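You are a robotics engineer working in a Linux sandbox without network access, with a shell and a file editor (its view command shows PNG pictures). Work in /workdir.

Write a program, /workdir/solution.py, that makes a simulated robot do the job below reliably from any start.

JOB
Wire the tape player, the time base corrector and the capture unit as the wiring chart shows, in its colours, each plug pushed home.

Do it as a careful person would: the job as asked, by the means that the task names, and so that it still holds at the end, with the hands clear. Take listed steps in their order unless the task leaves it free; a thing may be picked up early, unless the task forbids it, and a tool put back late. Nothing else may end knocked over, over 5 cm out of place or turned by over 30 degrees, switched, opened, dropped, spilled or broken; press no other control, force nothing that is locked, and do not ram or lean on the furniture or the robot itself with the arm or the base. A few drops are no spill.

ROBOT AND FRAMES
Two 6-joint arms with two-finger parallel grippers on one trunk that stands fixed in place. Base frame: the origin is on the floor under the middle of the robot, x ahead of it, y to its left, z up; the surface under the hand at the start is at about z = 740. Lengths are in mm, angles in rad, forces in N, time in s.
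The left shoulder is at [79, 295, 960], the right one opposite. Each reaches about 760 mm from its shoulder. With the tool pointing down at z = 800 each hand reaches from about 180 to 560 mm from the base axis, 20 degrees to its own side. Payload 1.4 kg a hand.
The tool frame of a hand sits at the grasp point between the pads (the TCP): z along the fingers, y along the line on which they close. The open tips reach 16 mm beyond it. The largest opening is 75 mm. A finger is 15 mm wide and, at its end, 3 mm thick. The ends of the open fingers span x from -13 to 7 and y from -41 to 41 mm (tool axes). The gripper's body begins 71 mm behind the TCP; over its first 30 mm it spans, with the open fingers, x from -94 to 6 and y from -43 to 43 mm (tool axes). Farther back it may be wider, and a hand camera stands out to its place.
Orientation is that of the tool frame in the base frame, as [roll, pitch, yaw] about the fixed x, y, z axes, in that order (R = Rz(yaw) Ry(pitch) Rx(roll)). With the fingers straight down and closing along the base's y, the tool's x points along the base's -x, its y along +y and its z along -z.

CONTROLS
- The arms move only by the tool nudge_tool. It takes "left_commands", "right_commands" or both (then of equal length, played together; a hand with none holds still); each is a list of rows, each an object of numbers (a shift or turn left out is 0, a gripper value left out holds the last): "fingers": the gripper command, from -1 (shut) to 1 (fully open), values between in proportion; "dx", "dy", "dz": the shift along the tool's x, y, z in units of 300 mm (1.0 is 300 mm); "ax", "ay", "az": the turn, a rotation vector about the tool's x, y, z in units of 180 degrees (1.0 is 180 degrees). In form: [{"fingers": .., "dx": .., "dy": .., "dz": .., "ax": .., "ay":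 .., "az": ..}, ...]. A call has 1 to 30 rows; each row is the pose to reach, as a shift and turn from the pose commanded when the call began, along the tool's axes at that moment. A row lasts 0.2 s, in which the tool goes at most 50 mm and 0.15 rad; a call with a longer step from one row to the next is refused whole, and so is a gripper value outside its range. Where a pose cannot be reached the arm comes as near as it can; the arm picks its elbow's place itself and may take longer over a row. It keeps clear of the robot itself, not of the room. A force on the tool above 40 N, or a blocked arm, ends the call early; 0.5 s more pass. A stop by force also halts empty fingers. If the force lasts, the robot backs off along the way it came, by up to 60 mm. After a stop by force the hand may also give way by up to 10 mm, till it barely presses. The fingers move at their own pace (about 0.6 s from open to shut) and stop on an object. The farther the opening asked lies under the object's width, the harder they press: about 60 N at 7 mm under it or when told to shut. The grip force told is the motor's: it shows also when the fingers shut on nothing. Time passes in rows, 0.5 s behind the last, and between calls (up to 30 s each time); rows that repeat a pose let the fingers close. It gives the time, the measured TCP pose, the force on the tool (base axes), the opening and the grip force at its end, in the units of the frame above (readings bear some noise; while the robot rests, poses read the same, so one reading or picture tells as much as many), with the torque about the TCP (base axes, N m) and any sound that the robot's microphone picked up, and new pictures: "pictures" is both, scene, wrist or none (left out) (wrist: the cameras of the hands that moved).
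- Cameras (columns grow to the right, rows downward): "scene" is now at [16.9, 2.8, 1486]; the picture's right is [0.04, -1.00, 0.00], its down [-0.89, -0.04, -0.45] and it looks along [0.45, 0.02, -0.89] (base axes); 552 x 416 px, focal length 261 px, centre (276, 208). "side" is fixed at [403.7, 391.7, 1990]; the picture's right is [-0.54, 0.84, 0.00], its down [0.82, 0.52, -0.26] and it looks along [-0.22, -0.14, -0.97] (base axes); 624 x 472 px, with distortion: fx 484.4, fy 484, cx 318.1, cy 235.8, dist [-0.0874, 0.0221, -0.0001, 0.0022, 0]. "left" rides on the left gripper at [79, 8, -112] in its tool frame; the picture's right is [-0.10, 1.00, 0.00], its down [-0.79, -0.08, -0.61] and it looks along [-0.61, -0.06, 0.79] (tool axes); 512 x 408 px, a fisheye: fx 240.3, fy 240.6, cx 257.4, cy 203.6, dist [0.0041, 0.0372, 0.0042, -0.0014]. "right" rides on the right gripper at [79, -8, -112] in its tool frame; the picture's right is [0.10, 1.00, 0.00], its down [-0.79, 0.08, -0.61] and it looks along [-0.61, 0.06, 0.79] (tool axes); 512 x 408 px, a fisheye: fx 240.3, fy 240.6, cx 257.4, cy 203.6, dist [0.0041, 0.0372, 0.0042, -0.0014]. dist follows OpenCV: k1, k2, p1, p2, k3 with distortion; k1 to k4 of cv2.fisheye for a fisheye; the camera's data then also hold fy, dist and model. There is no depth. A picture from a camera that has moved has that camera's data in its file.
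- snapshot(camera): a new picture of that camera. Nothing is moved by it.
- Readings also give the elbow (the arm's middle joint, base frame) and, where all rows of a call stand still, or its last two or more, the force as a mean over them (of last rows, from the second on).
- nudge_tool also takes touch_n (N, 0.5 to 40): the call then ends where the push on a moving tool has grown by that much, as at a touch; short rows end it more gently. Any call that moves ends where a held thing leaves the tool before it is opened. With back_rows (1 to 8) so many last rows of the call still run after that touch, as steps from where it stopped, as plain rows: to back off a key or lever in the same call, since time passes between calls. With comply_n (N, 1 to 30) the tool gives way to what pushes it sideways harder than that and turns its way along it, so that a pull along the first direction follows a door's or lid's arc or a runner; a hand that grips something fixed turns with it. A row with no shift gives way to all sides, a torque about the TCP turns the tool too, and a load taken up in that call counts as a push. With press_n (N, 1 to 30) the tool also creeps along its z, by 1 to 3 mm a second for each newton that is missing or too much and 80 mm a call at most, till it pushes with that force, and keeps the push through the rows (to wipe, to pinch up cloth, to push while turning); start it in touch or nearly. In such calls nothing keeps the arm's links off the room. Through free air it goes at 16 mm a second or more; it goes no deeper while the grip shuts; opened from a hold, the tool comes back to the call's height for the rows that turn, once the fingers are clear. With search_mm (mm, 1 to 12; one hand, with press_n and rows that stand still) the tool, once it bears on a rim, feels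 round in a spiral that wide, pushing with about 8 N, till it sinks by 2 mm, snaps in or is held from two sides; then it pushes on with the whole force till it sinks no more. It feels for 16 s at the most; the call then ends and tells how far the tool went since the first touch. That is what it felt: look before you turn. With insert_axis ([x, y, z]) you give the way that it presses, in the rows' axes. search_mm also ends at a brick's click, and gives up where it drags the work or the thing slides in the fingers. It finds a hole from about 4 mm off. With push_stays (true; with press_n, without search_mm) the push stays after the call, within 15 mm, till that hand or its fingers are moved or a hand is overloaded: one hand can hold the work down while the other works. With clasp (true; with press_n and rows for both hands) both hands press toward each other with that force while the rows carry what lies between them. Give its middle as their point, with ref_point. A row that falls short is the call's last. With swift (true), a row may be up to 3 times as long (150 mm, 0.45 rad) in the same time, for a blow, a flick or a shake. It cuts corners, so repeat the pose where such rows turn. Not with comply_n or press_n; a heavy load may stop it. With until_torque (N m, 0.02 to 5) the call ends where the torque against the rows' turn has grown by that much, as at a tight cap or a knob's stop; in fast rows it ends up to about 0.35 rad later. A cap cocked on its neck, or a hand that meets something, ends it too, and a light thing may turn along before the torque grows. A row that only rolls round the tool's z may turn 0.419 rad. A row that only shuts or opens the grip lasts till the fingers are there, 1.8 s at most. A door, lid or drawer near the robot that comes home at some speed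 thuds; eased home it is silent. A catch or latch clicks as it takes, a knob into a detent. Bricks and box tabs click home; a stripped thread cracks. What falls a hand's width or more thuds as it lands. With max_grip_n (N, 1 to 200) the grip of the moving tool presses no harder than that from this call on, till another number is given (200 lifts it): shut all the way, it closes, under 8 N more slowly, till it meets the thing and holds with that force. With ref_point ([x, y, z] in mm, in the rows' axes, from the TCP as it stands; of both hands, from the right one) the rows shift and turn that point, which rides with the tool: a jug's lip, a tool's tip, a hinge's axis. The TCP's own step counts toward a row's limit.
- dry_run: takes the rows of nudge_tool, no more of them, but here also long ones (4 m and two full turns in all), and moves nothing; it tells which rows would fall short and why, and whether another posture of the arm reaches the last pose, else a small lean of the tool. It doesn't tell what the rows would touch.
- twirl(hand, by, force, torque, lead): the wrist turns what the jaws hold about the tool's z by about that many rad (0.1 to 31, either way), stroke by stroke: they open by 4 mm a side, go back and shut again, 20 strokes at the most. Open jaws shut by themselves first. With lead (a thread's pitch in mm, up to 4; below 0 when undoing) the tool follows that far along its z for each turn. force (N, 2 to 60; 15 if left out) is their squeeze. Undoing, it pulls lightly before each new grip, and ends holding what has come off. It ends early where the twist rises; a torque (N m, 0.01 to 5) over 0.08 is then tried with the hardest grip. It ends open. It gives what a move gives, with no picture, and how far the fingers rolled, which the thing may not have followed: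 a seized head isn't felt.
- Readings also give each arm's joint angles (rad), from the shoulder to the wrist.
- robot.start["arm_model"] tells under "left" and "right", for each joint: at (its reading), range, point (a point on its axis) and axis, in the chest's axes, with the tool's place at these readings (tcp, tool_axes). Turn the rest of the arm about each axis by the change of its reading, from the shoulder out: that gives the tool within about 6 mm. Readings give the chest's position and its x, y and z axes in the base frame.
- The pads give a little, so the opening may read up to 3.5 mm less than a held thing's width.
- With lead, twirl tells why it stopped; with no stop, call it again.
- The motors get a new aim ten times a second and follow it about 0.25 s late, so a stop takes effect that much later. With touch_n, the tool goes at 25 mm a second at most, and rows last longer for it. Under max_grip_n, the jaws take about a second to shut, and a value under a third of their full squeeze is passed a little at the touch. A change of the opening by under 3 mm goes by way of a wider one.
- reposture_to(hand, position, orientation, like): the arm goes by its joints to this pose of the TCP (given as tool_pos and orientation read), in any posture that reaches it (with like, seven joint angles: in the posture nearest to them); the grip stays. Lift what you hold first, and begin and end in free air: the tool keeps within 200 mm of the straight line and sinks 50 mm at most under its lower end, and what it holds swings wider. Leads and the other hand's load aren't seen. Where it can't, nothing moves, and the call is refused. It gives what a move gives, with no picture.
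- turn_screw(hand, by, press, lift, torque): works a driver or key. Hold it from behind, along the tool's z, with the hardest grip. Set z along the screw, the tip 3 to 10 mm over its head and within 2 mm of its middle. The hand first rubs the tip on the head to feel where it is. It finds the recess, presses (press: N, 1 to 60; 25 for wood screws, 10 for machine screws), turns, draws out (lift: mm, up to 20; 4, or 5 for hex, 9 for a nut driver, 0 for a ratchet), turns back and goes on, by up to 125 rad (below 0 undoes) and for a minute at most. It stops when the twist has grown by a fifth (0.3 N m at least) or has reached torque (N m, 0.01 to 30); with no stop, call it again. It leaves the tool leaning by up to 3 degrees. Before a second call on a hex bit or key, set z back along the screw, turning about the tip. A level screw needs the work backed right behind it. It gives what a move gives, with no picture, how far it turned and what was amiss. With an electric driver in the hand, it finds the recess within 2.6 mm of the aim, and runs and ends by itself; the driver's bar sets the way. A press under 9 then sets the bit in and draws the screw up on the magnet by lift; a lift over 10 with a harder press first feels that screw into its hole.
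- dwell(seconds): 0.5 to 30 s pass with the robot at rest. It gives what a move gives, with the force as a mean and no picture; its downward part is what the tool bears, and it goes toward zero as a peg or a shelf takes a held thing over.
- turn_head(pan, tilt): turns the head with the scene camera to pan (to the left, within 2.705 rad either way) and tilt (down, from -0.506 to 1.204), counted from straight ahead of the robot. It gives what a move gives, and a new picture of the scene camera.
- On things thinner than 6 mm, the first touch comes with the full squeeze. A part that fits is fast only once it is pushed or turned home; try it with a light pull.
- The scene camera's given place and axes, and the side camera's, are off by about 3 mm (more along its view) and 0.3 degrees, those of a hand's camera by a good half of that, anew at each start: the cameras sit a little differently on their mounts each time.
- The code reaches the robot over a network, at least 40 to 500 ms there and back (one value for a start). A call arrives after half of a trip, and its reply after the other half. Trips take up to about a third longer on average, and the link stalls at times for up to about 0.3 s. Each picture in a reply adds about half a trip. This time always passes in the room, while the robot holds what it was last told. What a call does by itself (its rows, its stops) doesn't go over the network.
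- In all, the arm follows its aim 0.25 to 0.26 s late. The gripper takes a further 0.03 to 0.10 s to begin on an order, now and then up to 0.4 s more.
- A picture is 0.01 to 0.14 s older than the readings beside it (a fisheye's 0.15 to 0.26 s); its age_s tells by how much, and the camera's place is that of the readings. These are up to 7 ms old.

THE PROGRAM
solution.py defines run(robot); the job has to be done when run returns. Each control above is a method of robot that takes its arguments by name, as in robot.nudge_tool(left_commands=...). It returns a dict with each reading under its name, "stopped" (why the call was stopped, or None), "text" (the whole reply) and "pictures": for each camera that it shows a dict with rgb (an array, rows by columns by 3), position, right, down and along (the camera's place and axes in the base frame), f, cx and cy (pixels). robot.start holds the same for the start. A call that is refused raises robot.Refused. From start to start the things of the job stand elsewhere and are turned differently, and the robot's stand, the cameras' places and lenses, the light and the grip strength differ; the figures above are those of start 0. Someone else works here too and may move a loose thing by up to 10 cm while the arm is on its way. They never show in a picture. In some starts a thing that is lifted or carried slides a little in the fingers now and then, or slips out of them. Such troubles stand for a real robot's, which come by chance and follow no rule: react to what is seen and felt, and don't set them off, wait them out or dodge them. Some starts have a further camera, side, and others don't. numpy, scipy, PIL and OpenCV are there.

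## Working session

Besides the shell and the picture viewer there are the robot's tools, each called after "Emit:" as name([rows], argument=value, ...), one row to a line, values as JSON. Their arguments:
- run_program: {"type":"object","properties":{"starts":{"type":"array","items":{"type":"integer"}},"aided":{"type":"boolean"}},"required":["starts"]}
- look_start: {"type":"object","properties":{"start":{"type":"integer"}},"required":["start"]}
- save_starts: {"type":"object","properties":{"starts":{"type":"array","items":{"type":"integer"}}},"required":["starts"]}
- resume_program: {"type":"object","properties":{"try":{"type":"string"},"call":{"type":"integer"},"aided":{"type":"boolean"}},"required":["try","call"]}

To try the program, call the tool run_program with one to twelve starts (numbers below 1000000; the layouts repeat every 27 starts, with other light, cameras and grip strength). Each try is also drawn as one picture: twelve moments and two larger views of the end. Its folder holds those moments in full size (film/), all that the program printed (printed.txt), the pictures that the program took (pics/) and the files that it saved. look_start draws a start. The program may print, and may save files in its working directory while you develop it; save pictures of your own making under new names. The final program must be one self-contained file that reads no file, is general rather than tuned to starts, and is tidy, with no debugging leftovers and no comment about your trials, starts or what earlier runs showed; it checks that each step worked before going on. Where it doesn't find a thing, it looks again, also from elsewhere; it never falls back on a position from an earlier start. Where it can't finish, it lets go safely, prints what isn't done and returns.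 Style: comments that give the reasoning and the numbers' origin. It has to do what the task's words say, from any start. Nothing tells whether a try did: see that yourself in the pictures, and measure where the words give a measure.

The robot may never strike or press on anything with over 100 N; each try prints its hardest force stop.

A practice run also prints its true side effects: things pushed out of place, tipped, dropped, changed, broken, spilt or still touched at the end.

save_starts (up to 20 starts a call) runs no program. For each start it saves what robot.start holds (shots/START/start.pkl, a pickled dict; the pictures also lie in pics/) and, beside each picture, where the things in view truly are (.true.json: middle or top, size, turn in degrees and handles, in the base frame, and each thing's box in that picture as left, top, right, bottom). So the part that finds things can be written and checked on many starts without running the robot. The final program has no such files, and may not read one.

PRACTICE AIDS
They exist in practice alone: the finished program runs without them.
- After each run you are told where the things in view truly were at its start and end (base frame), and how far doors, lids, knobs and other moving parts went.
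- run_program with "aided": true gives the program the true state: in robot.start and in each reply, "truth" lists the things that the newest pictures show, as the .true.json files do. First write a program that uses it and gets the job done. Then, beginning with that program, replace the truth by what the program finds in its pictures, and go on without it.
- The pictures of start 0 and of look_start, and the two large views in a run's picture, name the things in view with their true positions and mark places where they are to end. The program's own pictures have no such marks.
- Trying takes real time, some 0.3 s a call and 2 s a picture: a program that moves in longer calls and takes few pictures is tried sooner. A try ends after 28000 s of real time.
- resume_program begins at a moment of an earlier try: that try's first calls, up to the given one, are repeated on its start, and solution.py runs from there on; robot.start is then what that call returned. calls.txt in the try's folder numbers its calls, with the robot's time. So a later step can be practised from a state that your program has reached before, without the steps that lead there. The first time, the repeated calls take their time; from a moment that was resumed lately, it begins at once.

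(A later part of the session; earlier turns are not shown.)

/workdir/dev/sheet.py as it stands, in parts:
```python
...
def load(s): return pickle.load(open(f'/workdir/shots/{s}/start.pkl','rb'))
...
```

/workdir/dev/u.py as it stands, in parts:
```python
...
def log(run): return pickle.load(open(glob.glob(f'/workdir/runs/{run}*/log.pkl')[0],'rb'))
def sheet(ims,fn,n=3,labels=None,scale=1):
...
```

```bash
cd /workdir; cat dev/parts/20_view.py dev/parts/30_row.py; cat dev/u.py; cat dev/t1.py; cat solution.py | tail -80
```

```text
# ---------------------------------------------------------------- a hand camera's picture

class View:
    """A fisheye picture with the camera's calibrated pose."""

    def __init__(self, picture, arm):
        self.rgb, self.arm, self.width = picture["rgb"], arm, arm.width
        self.focal = np.array([picture["f"], picture.get("fy", picture["f"])])
        self.centre = np.array([picture["cx"], picture["cy"]])
        self.dist = picture["dist"]
        axes = Rotation.from_matrix(np.array([picture[k] for k in ("right", "down", "along")]).T).as_matrix()
        self.axes_in_tool = arm.read_R.T @ axes
        self.place_in_tool = arm.read_R.T @ (picture["position"] - arm.read_p)
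        self.place()
        self.free = self.outside_hand()
        self.maps = None

    def place(self):
        """Takes the camera's pose from the arm, which must not have moved since the picture."""
        self.tcp, self.tool = self.arm.pose()
        self.R = self.tool @ self.axes_in_tool
        self.eye = self.tcp + self.tool @ (self.place_in_tool + self.arm.cal[MOUNT])

    def project(self, local):
        r = np.hypot(local[..., 0], local[..., 1]) + 1e-9
        angle = np.arctan2(r, local[..., 2])
        k, a2 = self.dist, angle * angle
        radius = angle * (1 + a2 * (k[0] + a2 * (k[1] + a2 * (k[2] + a2 * k[3]))))
        return self.centre + self.focal * local[..., :2] * (radius / r)[..., None]

    def pixels(self, points):
        return self.project((np.asarray(points, float) - self.eye) @ self.R)

    def rays(self, pixels):
        xy = (np.asarray(pixels, float) - self.centre) / self.focal
        radius = np.linalg.norm(xy, axis=-1, keepdims=True) + 1e-9
        angle, k = radius, self.dist
        for _ in range(12):
            a2 = angle * angle
            angle = radius / (1 + a2 * (k[0] + a2 * (k[1] + a2 * (k[2] + a2 * k[3]))))
        return np.concatenate([xy / radius * np.sin(angle), np.cos(angle)], -1) @ self.R.T

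    def at_height(self, pixels, z):
        rays = self.rays(pixels)
        return self.eye + rays * (z - self.eye[2]) / np.minimum(rays[..., 2:], -1e-3)

    def sample(self, image, points):
        """Values of a picture-sized image at a two-dimensional array of world points."""
        uv = self.pixels(points).astype(np.float32)
        return cv2.remap(image, uv[..., 0], uv[..., 1], cv2.INTER_LINEAR)

    def outside_hand(self):
        """1 where the picture shows the room: inside the lens's circle and beside the gripper."""
        free = np.zeros(self.rgb.shape[:2], np.uint8)
        cv2.circle(free, tuple(int(c) for c in self.centre), int(1.12 * self.focal[0]), 1, -1)
        w = self.width / 2
        # Outlines (y, z) on the fingers' back plane, x = 5, with 2 mm to spare.
        finger = [(w - 1, 23), (w + 6, 23), (w + 8, -5), (w + 18, -28), (w + 28, -50), (w + 28, -75),
                  (0, -75), (0, -57), (0.45 * w - 2, -57), (0.7 * w - 2, -15)]
        body = [(0, -66), (46, -66), (46, -90), (26, -95), (26, -125), (0, -125)]
        for outline in (finger, body):
            for sign in (-1, 1):
                points = np.array([(5, sign * y, z) for y, z in outline]) @ self.tool.T + self.tcp
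                cv2.fillPoly(free, [self.pixels(points).round().astype(np.int32)], 0)
        return free.astype(np.float32)


# ---------------------------------------------------------------- the row of units

# The three units are screwed down side by side with their fronts in one plane.
# Each socket from left to right: name, ring colour, distance from the first
# (mm), the width of its label (mm) and its unit. All measured in hand-camera pictures.
SOCKETS = [
    ("player L OUT", "white", 0.0, 28, 0),
    ("player R OUT", "red", 50.7, 29, 0),
    ("player TIMECODE", "grey", 104.6, 49, 0),
    ("player VIDEO OUT", "yellow", 161.5, 50, 0),
    ("corrector VIDEO OUT", "yellow", 258.1, 50, 1),
    ("corrector VIDEO IN", "yellow", 329.9, 42, 1),
    ("capture VIDEO IN", "yellow", 425.3, 42, 2),
    ("capture L IN", "white", 487.9, 19.5, 2),
    ("capture R IN", "red", 538.5, 20, 2),
]
SOCKET_S = np.array([s[2] for s in SOCKETS])
SOCKET_Z = TABLE_Z + 35.0
LABEL_RISE = 20.8
ROW_MIDDLE = 270.0
# Each unit: from and to along the row, height of its top over the table, colours of panel and print.
UNITS = [(-37, 198, 92, (115, 103, 88), (45, 40, 35)),
         (221, 367, 76, (36, 44, 66), (125, 120, 115)),
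         (390, 576, 82, (36, 34, 32), (125, 120, 115))]
UNIT_DEPTH = 125
RING_RGB = {"white": (160, 150, 140), "red": (100, 40, 35), "grey": (68, 63, 61), "yellow": (122, 96, 42)}


def mark_picture(socket, label, step, blur):
    """What a socket's ring (or its label, blurred to a bar) looks like from straight ahead."""
    _, colour, _, width, box = SOCKETS[socket]
    half = (width / 2 + 3, 7) if label else (14, 14)
    fine = step / 4
    s, z = np.meshgrid(*[np.arange(-4 * round(h / step), 4 * round(h / step) + 1) * fine for h in half])
    picture = np.zeros(s.shape + (3,), np.float32) + np.float32(UNITS[box][3])
    if label:
        picture[(np.abs(s) < width / 2) & (np.abs(z) < 4.4)] = UNITS[box][4]
    else:
        for radius, rgb in ((12.6, (30, 28, 26)), (11.3, RING_RGB[colour]), (8, (108, 100, 95)), (3.5, (35, 33, 31))):
            picture[np.hypot(s, z) < radius] = rgb
    return np.ascontiguousarray(cv2.GaussianBlur(picture, (0, 0), blur / fine)[::4, ::4])


def best_match(image, template):
    """Score and sub-pixel offset from the image's middle of the best match; score 0 at the border."""
    scores = cv2.matchTemplate(image, template, cv2.TM_CCOEFF_NORMED)
    _, score, _, (col, row) = cv2.minMaxLoc(scores)
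    if not (0 < col < scores.shape[1] - 1 and 0 < row < scores.shape[0] - 1):
        return 0.0, np.zeros(2)
    peak = [at + 0.5 * (a - c) / (a - 2 * b + c - 1e-9)
            for at, (a, b, c) in ((col, scores[row, col - 1:col + 2]), (row, scores[row - 1:row + 2, col]))]
    return score, np.array(peak) - (np.array(scores.shape[::-1]) - 1) / 2


def search_rings(view):
    """Finds the row with no knowledge of its place: {socket: pixel}, empty if it isn't seen."""
    found, step = [], 1.5
    y, z = np.meshgrid(np.arange(480, -481, -step), np.arange(90, -91, -step) + SOCKET_Z)
    for x in (370, 410, 450, 495, 545, 600):  # trial distances, a tenth apart: the ring's size must fit
        plane = np.stack([np.full_like(y, x), y, z], -1)
        flat = view.sample(view.rgb, plane).astype(np.float32)
        for socket in (0, 1, 2, 3, 4, 6, 7, 8):  # each pairing of ring and panel colour
            template = mark_picture(socket, False, step, 1.5)
            scores = cv2.matchTemplate(flat, template, cv2.TM_CCOEFF_NORMED)
            half = template.shape[0] // 2
            for r, c in zip(*np.nonzero((scores > 0.62) & (scores == cv2.dilate(scores, np.ones((9, 9)))))):
                found.append((scores[r, c], SOCKETS[socket][1], view.pixels(plane[r + half, c + half])))
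    rings = []
    for _, colour, pixel in sorted(found, key=lambda f: -f[0]):
        if len(rings) < 20 and all(np.linalg.norm(pixel - other) > 5 for _, other in rings):
            rings.append((colour, pixel))
    if len(rings) < 5:
        return {}
    pixels = np.array([pixel for _, pixel in rings])
    places = view.at_height(pixels, SOCKET_Z)
    fits = np.array([[c == s[1] or {c, s[1]} == {"white", "grey"} for c, _ in rings] for s in SOCKETS])
    # Any two rings, taken for two sockets, predict all the others.
    best, best_gaps = 0.0, None
    pairs = np.argwhere(fits)
    for i, a in pairs:
        for j, b in pairs[pairs[:, 0] > i + 1]:
            along = (places[b] - places[a]) / (SOCKET_S[j] - SOCKET_S[i])
            if 0.7 < -along[1] < 1.4 and abs(along[0]) < 0.7:
                expected = view.pixels(places[a] + np.outer(SOCKET_S - SOCKET_S[i], along))
                gaps = np.linalg.norm(expected[:, None] - pixels, axis=2) + 99 * ~fits
                score = np.exp(-(gaps.min(1) / 6) ** 2).sum()
                if score > best:
                    best, best_gaps = score, gaps
    if best < 4.2:
        return {}
    return {i: pixels[gaps.argmin()] for i, gaps in enumerate(best_gaps) if gaps.min() < 8}


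class Row:
    """The place of the row and the calibration of both arms, in one Kalman filter.

    The rings and labels are landmarks of known spacing, so every picture of them
    tells where the hand really is. Working in the row's frame makes the arms'
    reading errors of several degrees drop out.
    """

    def __init__(self, arms):
        self.arms = list(arms)
        self.place = np.array([480.0, 0.0, 0.0])  # x, y of the middle, and heading into the panels
        self.cov = np.diag(np.r_[150, 150, 0.3, np.tile(ARM_SPREAD, 2)] ** 2)
        self.plugged = set()
        for arm in self.arms:
            # The fingertips are known to be read within some millimetres in the working area.
            q, _ = arm.solve(np.array([380, 150 * arm.sign, 820]), hand_axes(0, 0.4))
            jac = np.zeros((3, len(self.cov)))
            jac[:, self.columns(arm)] = arm.sensitivity(arm.pose(q)[0], q)[3:]
            gain = self.cov @ jac.T @ np.linalg.inv(jac @ self.cov @ jac.T + 5.0 ** 2 * np.eye(3))
            self.cov -= gain @ jac @ self.cov

    def columns(self, arm):
        return 3 + len(arm.cal) * self.arms.index(arm) + np.arange(len(arm.cal))

    @property
    def heading(self):
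        return self.place[2]

    @property
    def inward(self):
        return direction(self.heading)

    def point(self, s, out=0.0, z=SOCKET_Z):
        """World point(s) s along the row from the first socket and out in front of the panels."""
        s, out, z = (np.asarray(a, float)[..., None] for a in (s, out, z))
        return (np.r_[self.place[:2], 0] + (s - ROW_MIDDLE) * direction(self.heading - np.pi / 2)
                - out * self.inward + z * UP)

    def local(self, points):
        """The inverse of point(): s, out and z."""
        d = np.asarray(points) - np.r_[self.place[:2], 0]
        return d @ direction(self.heading - np.pi / 2) + ROW_MIDDLE, -d @ self.inward, d[..., 2]

    def jacobian(self, view, marks):
        """Predicted pixels of marks (s, z), and their derivative by the filter's state."""
        points = self.point(marks[:, 0], 0, marks[:, 1])
        pixels = view.pixels(points)
        by_point = np.stack([view.pixels(points + 0.1 * e) - pixels for e in np.eye(3)], -1) / 0.1
        moves = np.zeros((len(marks), 3, len(self.cov)))
        moves[:, 0, 0] = moves[:, 1, 1] = 1
        moves[:, :, 2] = np.cross(UP, points - self.point(ROW_MIDDLE))
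        camera = view.arm.sensitivity(view.eye)
        turned = np.cross(camera[:3].T[None], (points - view.eye)[:, None]).transpose(0, 2, 1)
        moves[:, :, self.columns(view.arm)] = -camera[3:] - turned
        return pixels, (by_point @ moves).reshape(-1, len(self.cov))

    def state(self):
        return np.concatenate([self.place] + [arm.cal for arm in self.arms])

    def set_state(self, state):
        self.place = state[:3].copy()
        for arm in self.arms:
            arm.cal = state[self.columns(arm)]

    def absorb(self, view, marks, pixels, noise, prior):
        """Iterated, outlier-proof update from the prior state. Gives the new covariance and the misses."""
        info = np.linalg.inv(self.cov)
        for k in range(12):
            expected, jac = self.jacobian(view, marks)
            miss = np.linalg.norm(pixels - expected, axis=1)
            scale = max(2.0 * noise.min(), 40 * 0.4 ** k)  # tighten slowly, so that a poor start recovers
            weight = np.repeat(1 / noise ** 2 / (1 + (miss / scale) ** 2) ** 2, 2)
            hessian = info + (jac.T * weight) @ jac
            pull = (jac.T * weight) @ (pixels - expected).ravel() + info @ (prior - self.state())
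            self.set_state(self.state() + np.linalg.solve(hessian, pull))
            view.place()
        return np.linalg.inv(hessian), miss

    def match_marks(self, view, radius):
        """Rings and labels found within radius (mm) of their expected places: marks, pixels, noise."""
        step, seen = (0.5 if radius <= 5 else 1.0), []
        for socket, s in enumerate(SOCKET_S):
            for label in (False, True):
                if socket in self.plugged and not label:
                    continue
                z = SOCKET_Z + LABEL_RISE * label
                ray = self.point(s, 0, z) - view.eye
                facing = unit(ray) @ self.inward
                mm_per_pixel = np.linalg.norm(ray) / view.focal[0] / max(facing, 1e-3)
                if mm_per_pixel > 3.5 or facing < 0.35:
                    continue
                template = mark_picture(socket, label, step, np.hypot(0.7 * mm_per_pixel, 1.2 * label + 0.3))
                half = np.array(template.shape[1::-1]) // 2
                ds, dz = np.meshgrid(*[np.arange(-n, n + 1) * step for n in half + int(radius / step)])
                flat = view.sample(view.rgb, self.point(s + ds, 0, z - dz)).astype(np.float32)
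                if label:
                    flat = cv2.GaussianBlur(flat, (0, 0), 1.3 / step)
                score, (a, b) = best_match(flat, template)
                ds, dz = np.meshgrid(*[np.linspace(-n, n, 9) * step for n in half])
                outline = self.point(s + a * step + ds, 0, z - b * step - dz)
                if score > 0.72 and view.sample(view.free, outline).min() > 0.5:
                    seen.append((s, z, *view.pixels(outline[4, 4]), 0.5 if label else 0.25))
        seen = np.array(seen).reshape(-1, 5)
        return seen[:, :2], seen[:, 2:4], seen[:, 4]

    def fix(self, view, search=False):
        """Learns from a picture; gives the number of landmarks that agree."""
        arm, drift = view.arm, self.columns(view.arm)[DRIFT]
        # The drifting part of the offsets is forgotten over some 0.4 rad of travel.
        keep, arm.travel = 0.95 * np.exp(-arm.travel / 0.4), 0.0
        arm.cal[DRIFT] *= keep
        self.cov[drift] *= keep
        self.cov[:, drift] *= keep
        self.cov[drift, drift] += (1 - keep ** 2) * ARM_SPREAD[DRIFT] ** 2
        view.place()
        prior, radii = self.state(), (8, 3)
        if search:
            rings = search_rings(view)
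            if not rings:
                return 0
            marks = np.array([(SOCKET_S[i], SOCKET_Z) for i in rings])
            self.absorb(view, marks, np.array(list(rings.values())), np.ones(len(marks)), prior)
        else:
            _, jac = self.jacobian(view, np.array([[self.local(view.tcp)[0], SOCKET_Z]]))
            if np.trace(jac @ self.cov @ jac.T) > 3.0 ** 2:
                radii = (18, 8, 3)
        for radius in radii:
            marks, pixels, noise = self.match_marks(view, radius)
            if len(marks) < 3:
                break
            cov, miss = self.absorb(view, marks, pixels, noise, prior)
        else:
            good = int((miss < 3 * noise).sum())
            view.miss = miss  #DEV
            if good >= max(3, 0.6 * len(marks)):
                self.cov = cov
                return good
        self.set_state(prior)
        view.place()
        return 0
import pickle,cv2,numpy as np,glob,json,os
def log(run): return pickle.load(open(glob.glob(f'/workdir/runs/{run}*/log.pkl')[0],'rb'))
def sheet(ims,fn,n=3,labels=None,scale=1):
    out=[]
    for i,im in enumerate(ims):
        im=np.ascontiguousarray(im[:,:,::-1]).copy()
        if scale!=1: im=cv2.resize(im,None,fx=scale,fy=scale,interpolation=cv2.INTER_CUBIC if scale>1 else cv2.INTER_AREA)
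        if labels: cv2.putText(im,str(labels[i]),(5,18),0,0.55,(0,0,255),2)
        out.append(im)
    H=max(i.shape[0] for i in out); W=max(i.shape[1] for i in out)
    out=[cv2.copyMakeBorder(i,0,H-i.shape[0],0,W-i.shape[1],0) for i in out]
    while len(out)%n: out.append(out[0]*0)
    cv2.imwrite('/workdir/dev/v/'+fn,np.vstack([np.hstack(out[i:i+n]) for i in range(0,len(out),n)]))
from scipy.spatial.transform import Rotation as Ro
from scipy.optimize import least_squares
np.set_printoptions(suppress=True,linewidth=170,precision=2)
def camR(p): return Ro.from_matrix(np.array([p['right'],p['down'],p['along']]).T).as_matrix()
def projc(p,c):
    if p.get('model')=='fisheye':
        r=np.hypot(c[...,0],c[...,1])+1e-9; th=np.arctan2(r,c[...,2]); k=p['dist']
        d=th*(1+k[0]*th**2+k[1]*th**4+k[2]*th**6+k[3]*th**8)
        return np.stack([p['cx']+p['f']*d*c[...,0]/r,p['cy']+p['fy']*d*c[...,1]/r],-1)
    x=c[...,0]/c[...,2]; y=c[...,1]/c[...,2]
    if 'dist' in p:
        k1,k2,p1,p2,k3=p['dist']; r2=x*x+y*y; g=1+k1*r2+k2*r2**2+k3*r2**3
        x,y=x*g+2*p1*x*y+p2*(r2+2*x*x),y*g+p1*(r2+2*y*y)+2*p2*x*y
    return np.stack([p['cx']+p['f']*x,p['cy']+p.get('fy',p['f'])*y],-1)
def proj(p,X,R=None,t=None):
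    R=camR(p) if R is None else R; t=p['position'] if t is None else t
    return projc(p,(np.asarray(X,float)-t)@R)
def rect(p,o,a,b,ra,rb,s,R=None,t=None):
    A,B=np.meshgrid(np.arange(*ra,s),np.arange(*rb,s))
    X=np.array(o)+A[...,None]*np.array(a)+B[...,None]*np.array(b)
    u=proj(p,X,R,t).astype(np.float32)
    return cv2.remap(p['rgb'],u[...,0],u[...,1],cv2.INTER_CUBIC)
def truth0(st):
    seen={}
    for f in glob.glob(f'/workdir/shots/{st%27}/pics/*.true.json'):
        for t in json.load(open(f))['things']: seen[(t['name'],tuple(t['centre']))]=t
    return list(seen.values())
def plugs0(st):
    out=[]
    for t in truth0(st):
        if 'plug' in t['name']:
            c=np.array(t['centre']); a=np.radians(t['yaw']+90); d=np.array([np.cos(a),np.sin(a),0]); d*=np.sign(d[1]*c[1]); out.append((t['name'].split()[0],c,d))
    return out
from u import *
from ba1 import View as _V
import __main__, ba1
import sol,time
V,rows,P=pickle.load(open('ba2.pkl','rb'))
for st in [1,14,0,17]:
    L=pickle.load(open(f'../runs/005_start{st}/log.pkl','rb'))
    arms={h:sol.Arm(L[0],h) for h in sol.SIDES}; row=sol.Row(arms.values()); first={h:True for h in arms}; E=[]
    for n,e in enumerate(L[1:],1):
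        h=e.get('hand')
        if not h: continue
        a=arms[h]; a.read(e); a.sense=np.tanh((a.ik(*e['cmd'],a.q)[0]-a.q)/.005)
        if h not in e.get('pictures',{}): continue
        v=sol.View(e['pictures'][h],a); pre=(v.tcp,v.tool); t=time.time(); k=row.fix(v,first[h]); first[h]=False
        ref=[w for w in V if w.st==st and w.n==n]; d=np.zeros(6)*np.nan
        if ref:
            w=ref[0]; o,ax=ba1.frame(rows[st]); wt=w.t+sol.rot(w.e[:3])@(w.tcp-w.t0)
            d=np.r_[np.array(row.local(v.tcp))-[(wt-o)@ax,-(wt-o)@np.cross([0,0,1],ax),wt[2]-777.07+sol.SOCKET_Z],np.degrees(sol.rotvec(v.R@w.R.T)-[0,0,row.heading-rows[st][2]])]
        E.append(np.r_[v.tcp-pre[0],np.degrees(sol.rotvec(v.tool@pre[1].T)),d])
        if st==1: print(n,h[0],k,E[-1].round(1),np.median(v.miss).round(2) if k else '',round(time.time()-t,2))
    print(st,row.place,rows[st],np.nanmedian(np.abs(E),0))
        s.p=p; s.rgb=p['rgb']; s.t=np.array(p['position'],float)
        s.R=Rot.from_matrix(np.array([p['right'],p['down'],p['along']]).T).as_matrix()
    def pix(s,X):
        c=(np.asarray(X,float)-s.t)@s.R; p=s.p
        r=np.hypot(c[...,0],c[...,1])+1e-9; th=np.arctan2(r,c[...,2]); k=p['dist']; t2=th*th
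        d=th*(1+t2*(k[0]+t2*(k[1]+t2*(k[2]+t2*k[3]))))/r
        return np.stack([p['cx']+p['f']*d*c[...,0],p['cy']+p['fy']*d*c[...,1]],-1)
    def flat(s,o,a,b,ra,rb,step):
        A,B=np.meshgrid(np.arange(ra[0],ra[1]+1e-6,step),np.arange(rb[0],rb[1]+1e-6,step))
        u=s.pix(np.array(o)+A[...,None]*np.array(a)+B[...,None]*np.array(b)).astype(np.float32)
        return cv2.remap(s.rgb,u[...,0],u[...,1],cv2.INTER_LINEAR)
def ring_template(i,step,blur=1.0):
    n=int(round(14/step)); g=np.arange(-n*4,n*4+1)*step/4; r=np.hypot(*np.meshgrid(g,g))
    T=np.zeros(r.shape+(3,),np.float32)+PANEL[i]
    for rad,col in((12.6,(30,28,26)),(11.3,INK[KIND[i]]),(8,(108,100,95)),(3.5,(35,33,31))): T[r<rad]=col
    return np.ascontiguousarray(cv2.GaussianBlur(T,(0,0),blur*4/step)[::4,::4]).astype(np.float32)
def find_row(v):
    cands=[]
    for x in (410,450,495,545,600):
        step=1.5
        im=v.flat([x,0,SOCK_Z],[0,-1,0],[0,0,-1],(-450,450),(-90,90),step).astype(np.float32)
        for i in (0,1,2,3,4,6,7,8):
            T=ring_template(i,step,1.5); m=cv2.matchTemplate(im,T,cv2.TM_CCOEFF_NORMED)
            ys,xs=np.nonzero((m>0.62)&(m==cv2.dilate(m,np.ones((9,9)))))
            for a,b in zip(xs,ys):
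                X=np.array([x,450-(a+T.shape[0]//2)*step,SOCK_Z+90-(b+T.shape[0]//2)*step])
                cands.append((m[b,a],i,X))
    cands.sort(key=lambda c:-c[0]); C=[]
    for sc,i,X in cands:
        u=v.pix(X)
        if all(np.linalg.norm(u-c[2])>5 for c in C): C.append((sc,i,u,X))
    C=C[:20]; best=(0,)
    U=np.array([c[2] for c in C]); ok=np.array([[KIND[c[1]]==k or {KIND[c[1]],k}=={'w','g'} for c in C] for k in KIND])
    for a in range(len(C)):
      for b in range(len(C)):
        for i in np.nonzero(ok[:,a])[0]:
          for j in np.nonzero(ok[:,b])[0]:
            if a==b or j<i+2: continue
            da,db=[(c[3]-v.t)/np.linalg.norm(c[3]-v.t) for c in (C[a],C[b])]
            if max(da[2],db[2])>-.1: continue
            A,B=[v.t+d*(SOCK_Z-v.t[2])/d[2] for d in (da,db)]
            e=(B-A)/(SOCK[j]-SOCK[i])
            if not .7<-e[1]<1.4 or abs(e[0])>.7: continue
            d=np.linalg.norm(v.pix(A+np.outer(SOCK-SOCK[i],e))[:,None]-U,axis=2)+99*~ok
            sc=np.sum(np.exp(-(d.min(1)/6)**2))
            if sc>best[0]: best=(sc,d)
    d=best[1]
    return {i:U[d[i].argmin()] for i in range(9) if d[i].min()<10}
def fit_row(views,marks):
    def sock(x): return np.c_[x[0]+(SOCK-270)*np.sin(x[2]),x[1]-(SOCK-270)*np.cos(x[2]),SOCK*0+SOCK_Z]
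    base=[(v.R.copy(),v.t.copy()) for v in views]
    def f(x):
        r=[]
        for n,(v,m) in enumerate(zip(views,marks)):
            e=x[3+6*n:9+6*n]; v.R=rot(e[:3])@base[n][0]; v.t=base[n][1]+e[3:]
            r+=[(v.pix(sock(x)[list(m)])-list(m.values())).ravel(),e/[.05,.05,.05,7,7,7]]
        return np.concatenate(r)
    r=least_squares(f,np.r_[480,0,0,np.zeros(6*len(views))],loss='soft_l1',x_scale='jac'); f(r.x)
    return r.x,np.abs(r.fun).mean()
def run(robot):
    b=Bot(robot); D=np.radians; rng=np.random.default_rng(int(robot.start['left_tool_pos'][0]*10))
    try:
        views=[]
        for h,sg in (('left',1),('right',-1)):
            p=b.pose(h)[0]; b.go(h,[300,sg*300,990],tool_axes(0,0))
        for h,sg in (('left',1),('right',-1)):
            r=b.go(h,[340,sg*120,910],tool_axes(0,D(33)),hold=3,pictures='wrist'); views.append(View(r['pictures'][h]))
        marks=[find_row(v) for v in views]; x,e=fit_row(views,marks); print([list(m) for m in marks],x,e)
        b.log[0]['row']=x
        Rr=rot([0,0,x[2]]); o=np.r_[x[:2],740]
        b.go('right',[300,-330,990],tool_axes(0,0))
        for h,sg in (('left',1),('right',-1)):
            for d,y,z,yaw,tilt in [(70,230,45,0,35),(70,110,45,0,35),(70,0,45,0,35),(70,-80,45,0,35),(130,-20,120,0,30),(90,60,170,0,10),(130,150,130,-20,25),(110,260,130,-45,20),(130,240,110,50,25),(130,140,70,65,30),(110,40,100,40,20),(100,120,60,-40,35),(70,170,45,0,35)]:
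                p=o+Rr@[-d,sg*y,z]; R=tool_axes(x[2]+sg*D(yaw),D(tilt))
                q,err=b.kin[h].ik(p,R,b.q(h))
                if err>0 or p[0]<310: print('skip',p); continue
                b.go(h,p,R,fingers=-0.6,hold=3,pictures='wrist')
            b.go(h,[300,sg*330,990],tool_axes(0,0))
        robot.snapshot(camera='scene')
    finally: b.save()
```

View /workdir/start0/pics/000_scene.png

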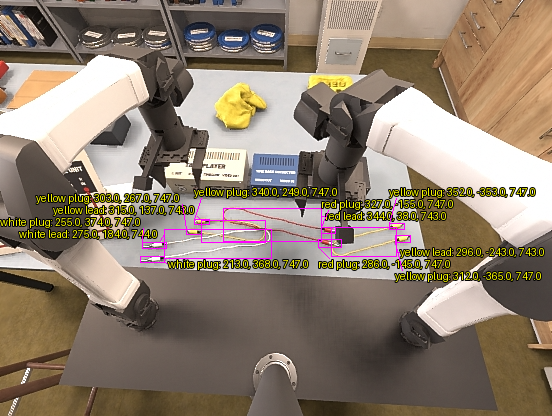

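```bash
cd /workdir; ls runs/005_start0 runs/005_start0/pics | head -60; cat runs/005_start0/calls.txt | head -12; cat dev/lib0.py | head -80; ls dev/v | head -80
```

```text
runs/005_start0:
calls.txt
film
film.png
log.pkl
pics
printed.txt
solution.py

runs/005_start0/pics:
000_left.json
000_left.png
000_right.json
000_right.png
000_scene.json
000_scene.png
000_side.json
000_side.png
003_left.json
003_left.png
005_right.json
005_right.png
008_left.json
008_left.png
009_left.json
009_left.png
011_left.json
011_left.png
012_left.json
012_left.png
013_left.json
013_left.png
015_left.json
015_left.png
016_left.json
016_left.png
018_left.json
018_left.png
019_left.json
019_left.png
022_right.json
022_right.png
024_right.json
024_right.png
025_right.json
025_right.png
027_right.json
027_right.png
028_right.json
028_right.png
030_right.json
030_right.png
031_right.json
031_right.png
032_right.json
032_right.png
034_right.json
034_right.png
035_right.json
035_right.png
1 1.6 s nudge_tool
2 4.2 s nudge_tool
3 7.1 s nudge_tool
4 10.1 s nudge_tool
5 14.4 s nudge_tool
6 17.3 s nudge_tool
7 20.0 s nudge_tool
8 22.6 s nudge_tool
9 24.8 s nudge_tool
10 27.9 s nudge_tool
11 31.0 s nudge_tool
12 35.3 s nudge_tool
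import numpy as np, cv2, pickle, time
from scipy.spatial.transform import Rotation as Rot

def rot(v): return cv2.Rodrigues(np.asarray(v,float))[0]
def rotvec(R): return Rot.from_matrix(R).as_rotvec()
def tool_axes(yaw, tilt):
    c,s=np.cos(tilt),np.sin(tilt)
    return rot([0,0,yaw])@np.array([[-c,0,s],[0,1,0],[-s,0,-c]])
J=[0,1,3,4,5,6]
class Kin:
    def __init__(s,start,side):
        m=start['arm_model'][side]
        C=np.array(start['chest axes']).T; o=np.array(start['chest position'])
        s.at=np.array(m['at'])[J]; s.lim=np.array(m['range'])[J]
        s.pt=np.array(m['point'])[J]@C.T+o; s.ax=np.array(m['axis'])[J]@C.T
        s.ax/=np.linalg.norm(s.ax,axis=1)[:,None]
        s.p0=C@np.array(m['tcp'])+o; s.R0=Rot.from_matrix(C@np.array(m['tool_axes']).T).as_matrix()
    def fk(s,q,jac=False):
        R=np.eye(3); t=np.zeros(3); A=np.zeros((6,3)); P=np.zeros((6,3))
        for i in range(6):
            A[i]=R@s.ax[i]; P[i]=R@s.pt[i]+t
            Ri=rot(s.ax[i]*(q[i]-s.at[i]))
            t=t+R@(s.pt[i]-Ri@s.pt[i]); R=R@Ri
        p=R@s.p0+t; R=R@s.R0
        if jac: return p,R,np.vstack([np.cross(A,p-P).T,A.T]),P
        return p,R
    def ik(s,p,R,q):
        q=np.array(q,float)
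        for _ in range(60):
            pp,RR,Jm,_=s.fk(q,True)
            e=np.r_[(p-pp)/200,rotvec(R@RR.T)]
            if np.abs(e).max()<1e-4: return q,0.
            Jm[:3]/=200
            d=np.linalg.solve(Jm.T@Jm+1e-3*np.eye(6),Jm.T@e)
            d*=min(1,0.4/np.abs(d).max())
            q=np.clip(q+d,s.lim[:,0],s.lim[:,1])
        return q,np.abs(e).max()*200
class Bot:
    def __init__(s,robot):
        s.r=robot; s.last=robot.start; s.log=[dict(robot.start)]
        s.kin={h:Kin(robot.start,h) for h in('left','right')}
        s.cmd={h:s.pose(h) for h in s.kin}
    def pose(s,h): return np.array(s.last[h+'_tool_pos']),Rot.from_euler('xyz',s.last[h+'_orientation']).as_matrix()
    def q(s,h): return np.array(s.last[h+'_joint angles'])[J]
    def rec(s,r,**k):
        if 'left_tool_pos' in r: s.last=r
        d=dict(r); d.update(k); s.log.append(d); return r
    def go(s,h,p,R,fingers=None,step=30,hold=1,**kw):
        p0,R0=s.cmd[h]; p=np.array(p,float)
        d=R0.T@(p-p0); w=rotvec(R0.T@R)
        n=int(max(1,np.ceil(max(np.linalg.norm(d)/step,np.linalg.norm(w)/0.12))))
        rows=[]
        for i in list(range(1,n+1))+[n]*hold:
            a=d*i/n/300; b=w*i/n/np.pi
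            row=dict(dx=a[0],dy=a[1],dz=a[2],ax=b[0],ay=b[1],az=b[2])
            if fingers is not None: row['fingers']=fingers
            rows.append({k:float(v) for k,v in row.items()})
        r=s.r.nudge_tool(**{h+'_commands':rows},**kw)
        s.cmd[h]=(p,R); s.rec(r,hand=h,cmd=(p,R))
        pp,RR=s.pose(h)
        print(len(s.log)-1,h,'t',r['time_s'],'cmd',p.round(1),'err',(pp-p).round(1),np.degrees(rotvec(RR@R.T)).round(1),'F',r[h+'_contact_force'],'w',r[h+'_gripper_width'],r['stopped'])
        return r
    def save(s):
        pickle.dump(s.log,open('log.pkl','wb'))
from scipy.optimize import least_squares
SOCK=np.array([0,51.4,105.2,161.8,258.9,331,427,490,541.2]); SOCK_Z=772.
KIND='wrgyyyywr'
INK=dict(w=(160,150,140),r=(100,40,35),g=(68,63,61),y=(122,96,42))
PANEL=[(115,103,88)]*4+[(36,44,66)]*2+[(36,34,32)]*3
class View:
    def __init__(s,p):
        s.p=p; s.rgb=p['rgb']; s.t=np.array(p['position'],float)
        s.R=Rot.from_matrix(np.array([p['right'],p['down'],p['along']]).T).as_matrix()
    def pix(s,X):
        c=(np.asarray(X,float)-s.t)@s.R; p=s.p
        r=np.hypot(c[...,0],c[...,1])+1e-9; th=np.arctan2(r,c[...,2]); k=p['dist']; t2=th*th
        d=th*(1+t2*(k[0]+t2*(k[1]+t2*(k[2]+t2*k[3]))))/r
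        return np.stack([p['cx']+p['f']*d*c[...,0],p['cy']+p['fy']*d*c[...,1]],-1)
    def flat(s,o,a,b,ra,rb,step):
        A,B=np.meshgrid(np.arange(ra[0],ra[1]+1e-6,step),np.arange(rb[0],rb[1]+1e-6,step))
a.png
b.png
```

```bash
cd /workdir/dev; python3 -c "
from u import *
L=log('005_start0')
ims=[(n,e['pictures'][e['hand']]['rgb']) for n,e in enumerate(L) if e.get('hand') and e.get('pictures')]
sel=[0,1,2,6,8,9]
sheet([ims[i][1] for i in sel],'a.png',3,[ims[i][0] for i in sel])
print(L[3]['text'])
print(L[0]['arm_model']['left'])
"
```

```text
time_s: 7.1
left_tool_pos: [337.7, 120.0, 917.7]
left_orientation: [-3.126, 0.573, 3.131]
left_contact_force: [0.5, 0.4, 0.9]
left_mean force: [0.18, 0.23, 1.07]
left_torque: [0.02, 0.06, -0.05]
left_gripper_width: 74.9
left_grip_force: 0.2
left_joint angles: [0.668, -0.033, 0.0, 2.154, 0.541, 1.895, 0.574]
left_elbow: [70.5, 295.4, 1222.9]
right_tool_pos: [299.7, -299.9, 991.2]
right_orientation: [-3.126, -0.009, 3.133]
right_contact_force: [1.2, -0.1, 2.1]
right_mean force: [1.69, 0.11, 0.86]
right_torque: [-0.02, 0.06, -0.03]
right_gripper_width: 75.0
right_grip_force: 0.0
right_joint angles: [0.007, 0.052, 0.0, 1.728, 1.37, 1.587, 0.016]
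right_elbow: [94.1, -300.1, 1221.1]
left joints allow a turn about the tool's z of: [2.793, -1.396]
chest position: [0.0, -0.1, 960.1]
chest axes: [[1.0, 0.0, 0.0], [0.0, 1.0, 0.0], [0.0, 0.0, 1.0]]
head pan, tilt: [0.045, 1.101]
{'at': [0.23353, 0.16179, 0.0, 1.61722, 1.34687, 1.5804, 0.22201], 'range': [[-2.58309, 3.01942], [-1.53589, 2.05949], [0.0, 0.0], [0.03491, 3.05433], [-1.53589, 1.53589], [0.03491, 3.10669], [-2.05949, 2.05949]], 'point': [[60.0, 300.0, -40.9], [79.5, 295.3, 0.0], [79.5, 295.3, 0.0], [120.8, 285.5, 260.6], [366.1, 227.2, 268.6], [405.7, 217.8, 195.2], [367.8, 227.1, 159.3]], 'axis': [[0.0, 0.0, -1.0], [0.2314, 0.9729, 0.0], [0.0, 0.0, 0.0], [0.2314, 0.9729, 0.0], [0.2314, 0.9729, 0.0], [0.9727, -0.2314, 0.0157], [-0.0175, -0.0056, 0.9998]], 'slides': [False, False, False, False, False, False, False], 'tcp': [326.1, 228.4, 27.6], 'tool_axes': [[-0.9998, 0.0115, -0.0174], [0.0114, 0.9999, 0.0058], [0.0175, 0.0056, -0.9998]]}
```

View /workdir/dev/v/a.png

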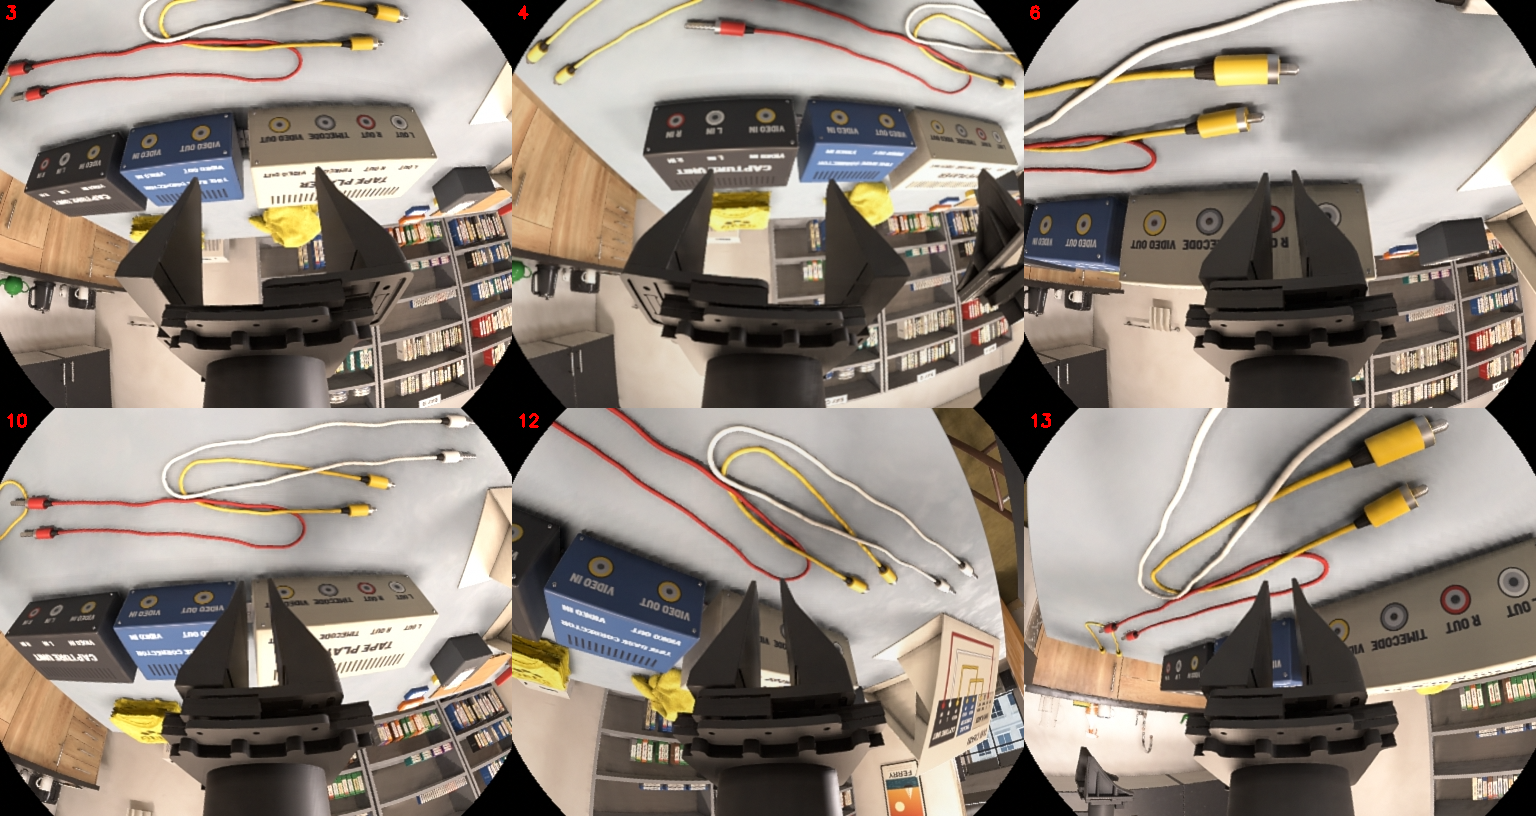

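```bash
cd /workdir/dev; cat > c1.py <<'E'
from u import *
ims=[];lab=[]
for st in range(27):
    S=pickle.load(open(f'../shots/{st}/start.pkl','rb'))
    for h in ('left','right'):
        T=json.load(open(f'../shots/{st}/pics/000_{h}.true.json'))['things']
        for t in T:
            if 'white plug' in t['name']:
                b=t['box'] if 'box' in t else None
                if b is None: continue
                c=((b[0]+b[2])/2,(b[1]+b[3])/2)
                ims.append(cv2.getRectSubPix(S['pictures'][h]['rgb'],(70,44),c)); lab.append(f'{st}{h[0]}')
print(len(ims),t)
sheet(ims[:42],'a.png',6,lab,3.5)
E
python3 c1.py
```

```text
108 {'name': 'yellow plug', 'centre': [365.0, -239.0, 747.0], 'size': [14.0, 14.0, 48.0], 'yaw': 158.0, 'tilt': 90, 'foot_top_z': [740.0, 754.0], 'box': [180, 130, 209, 145]}
```

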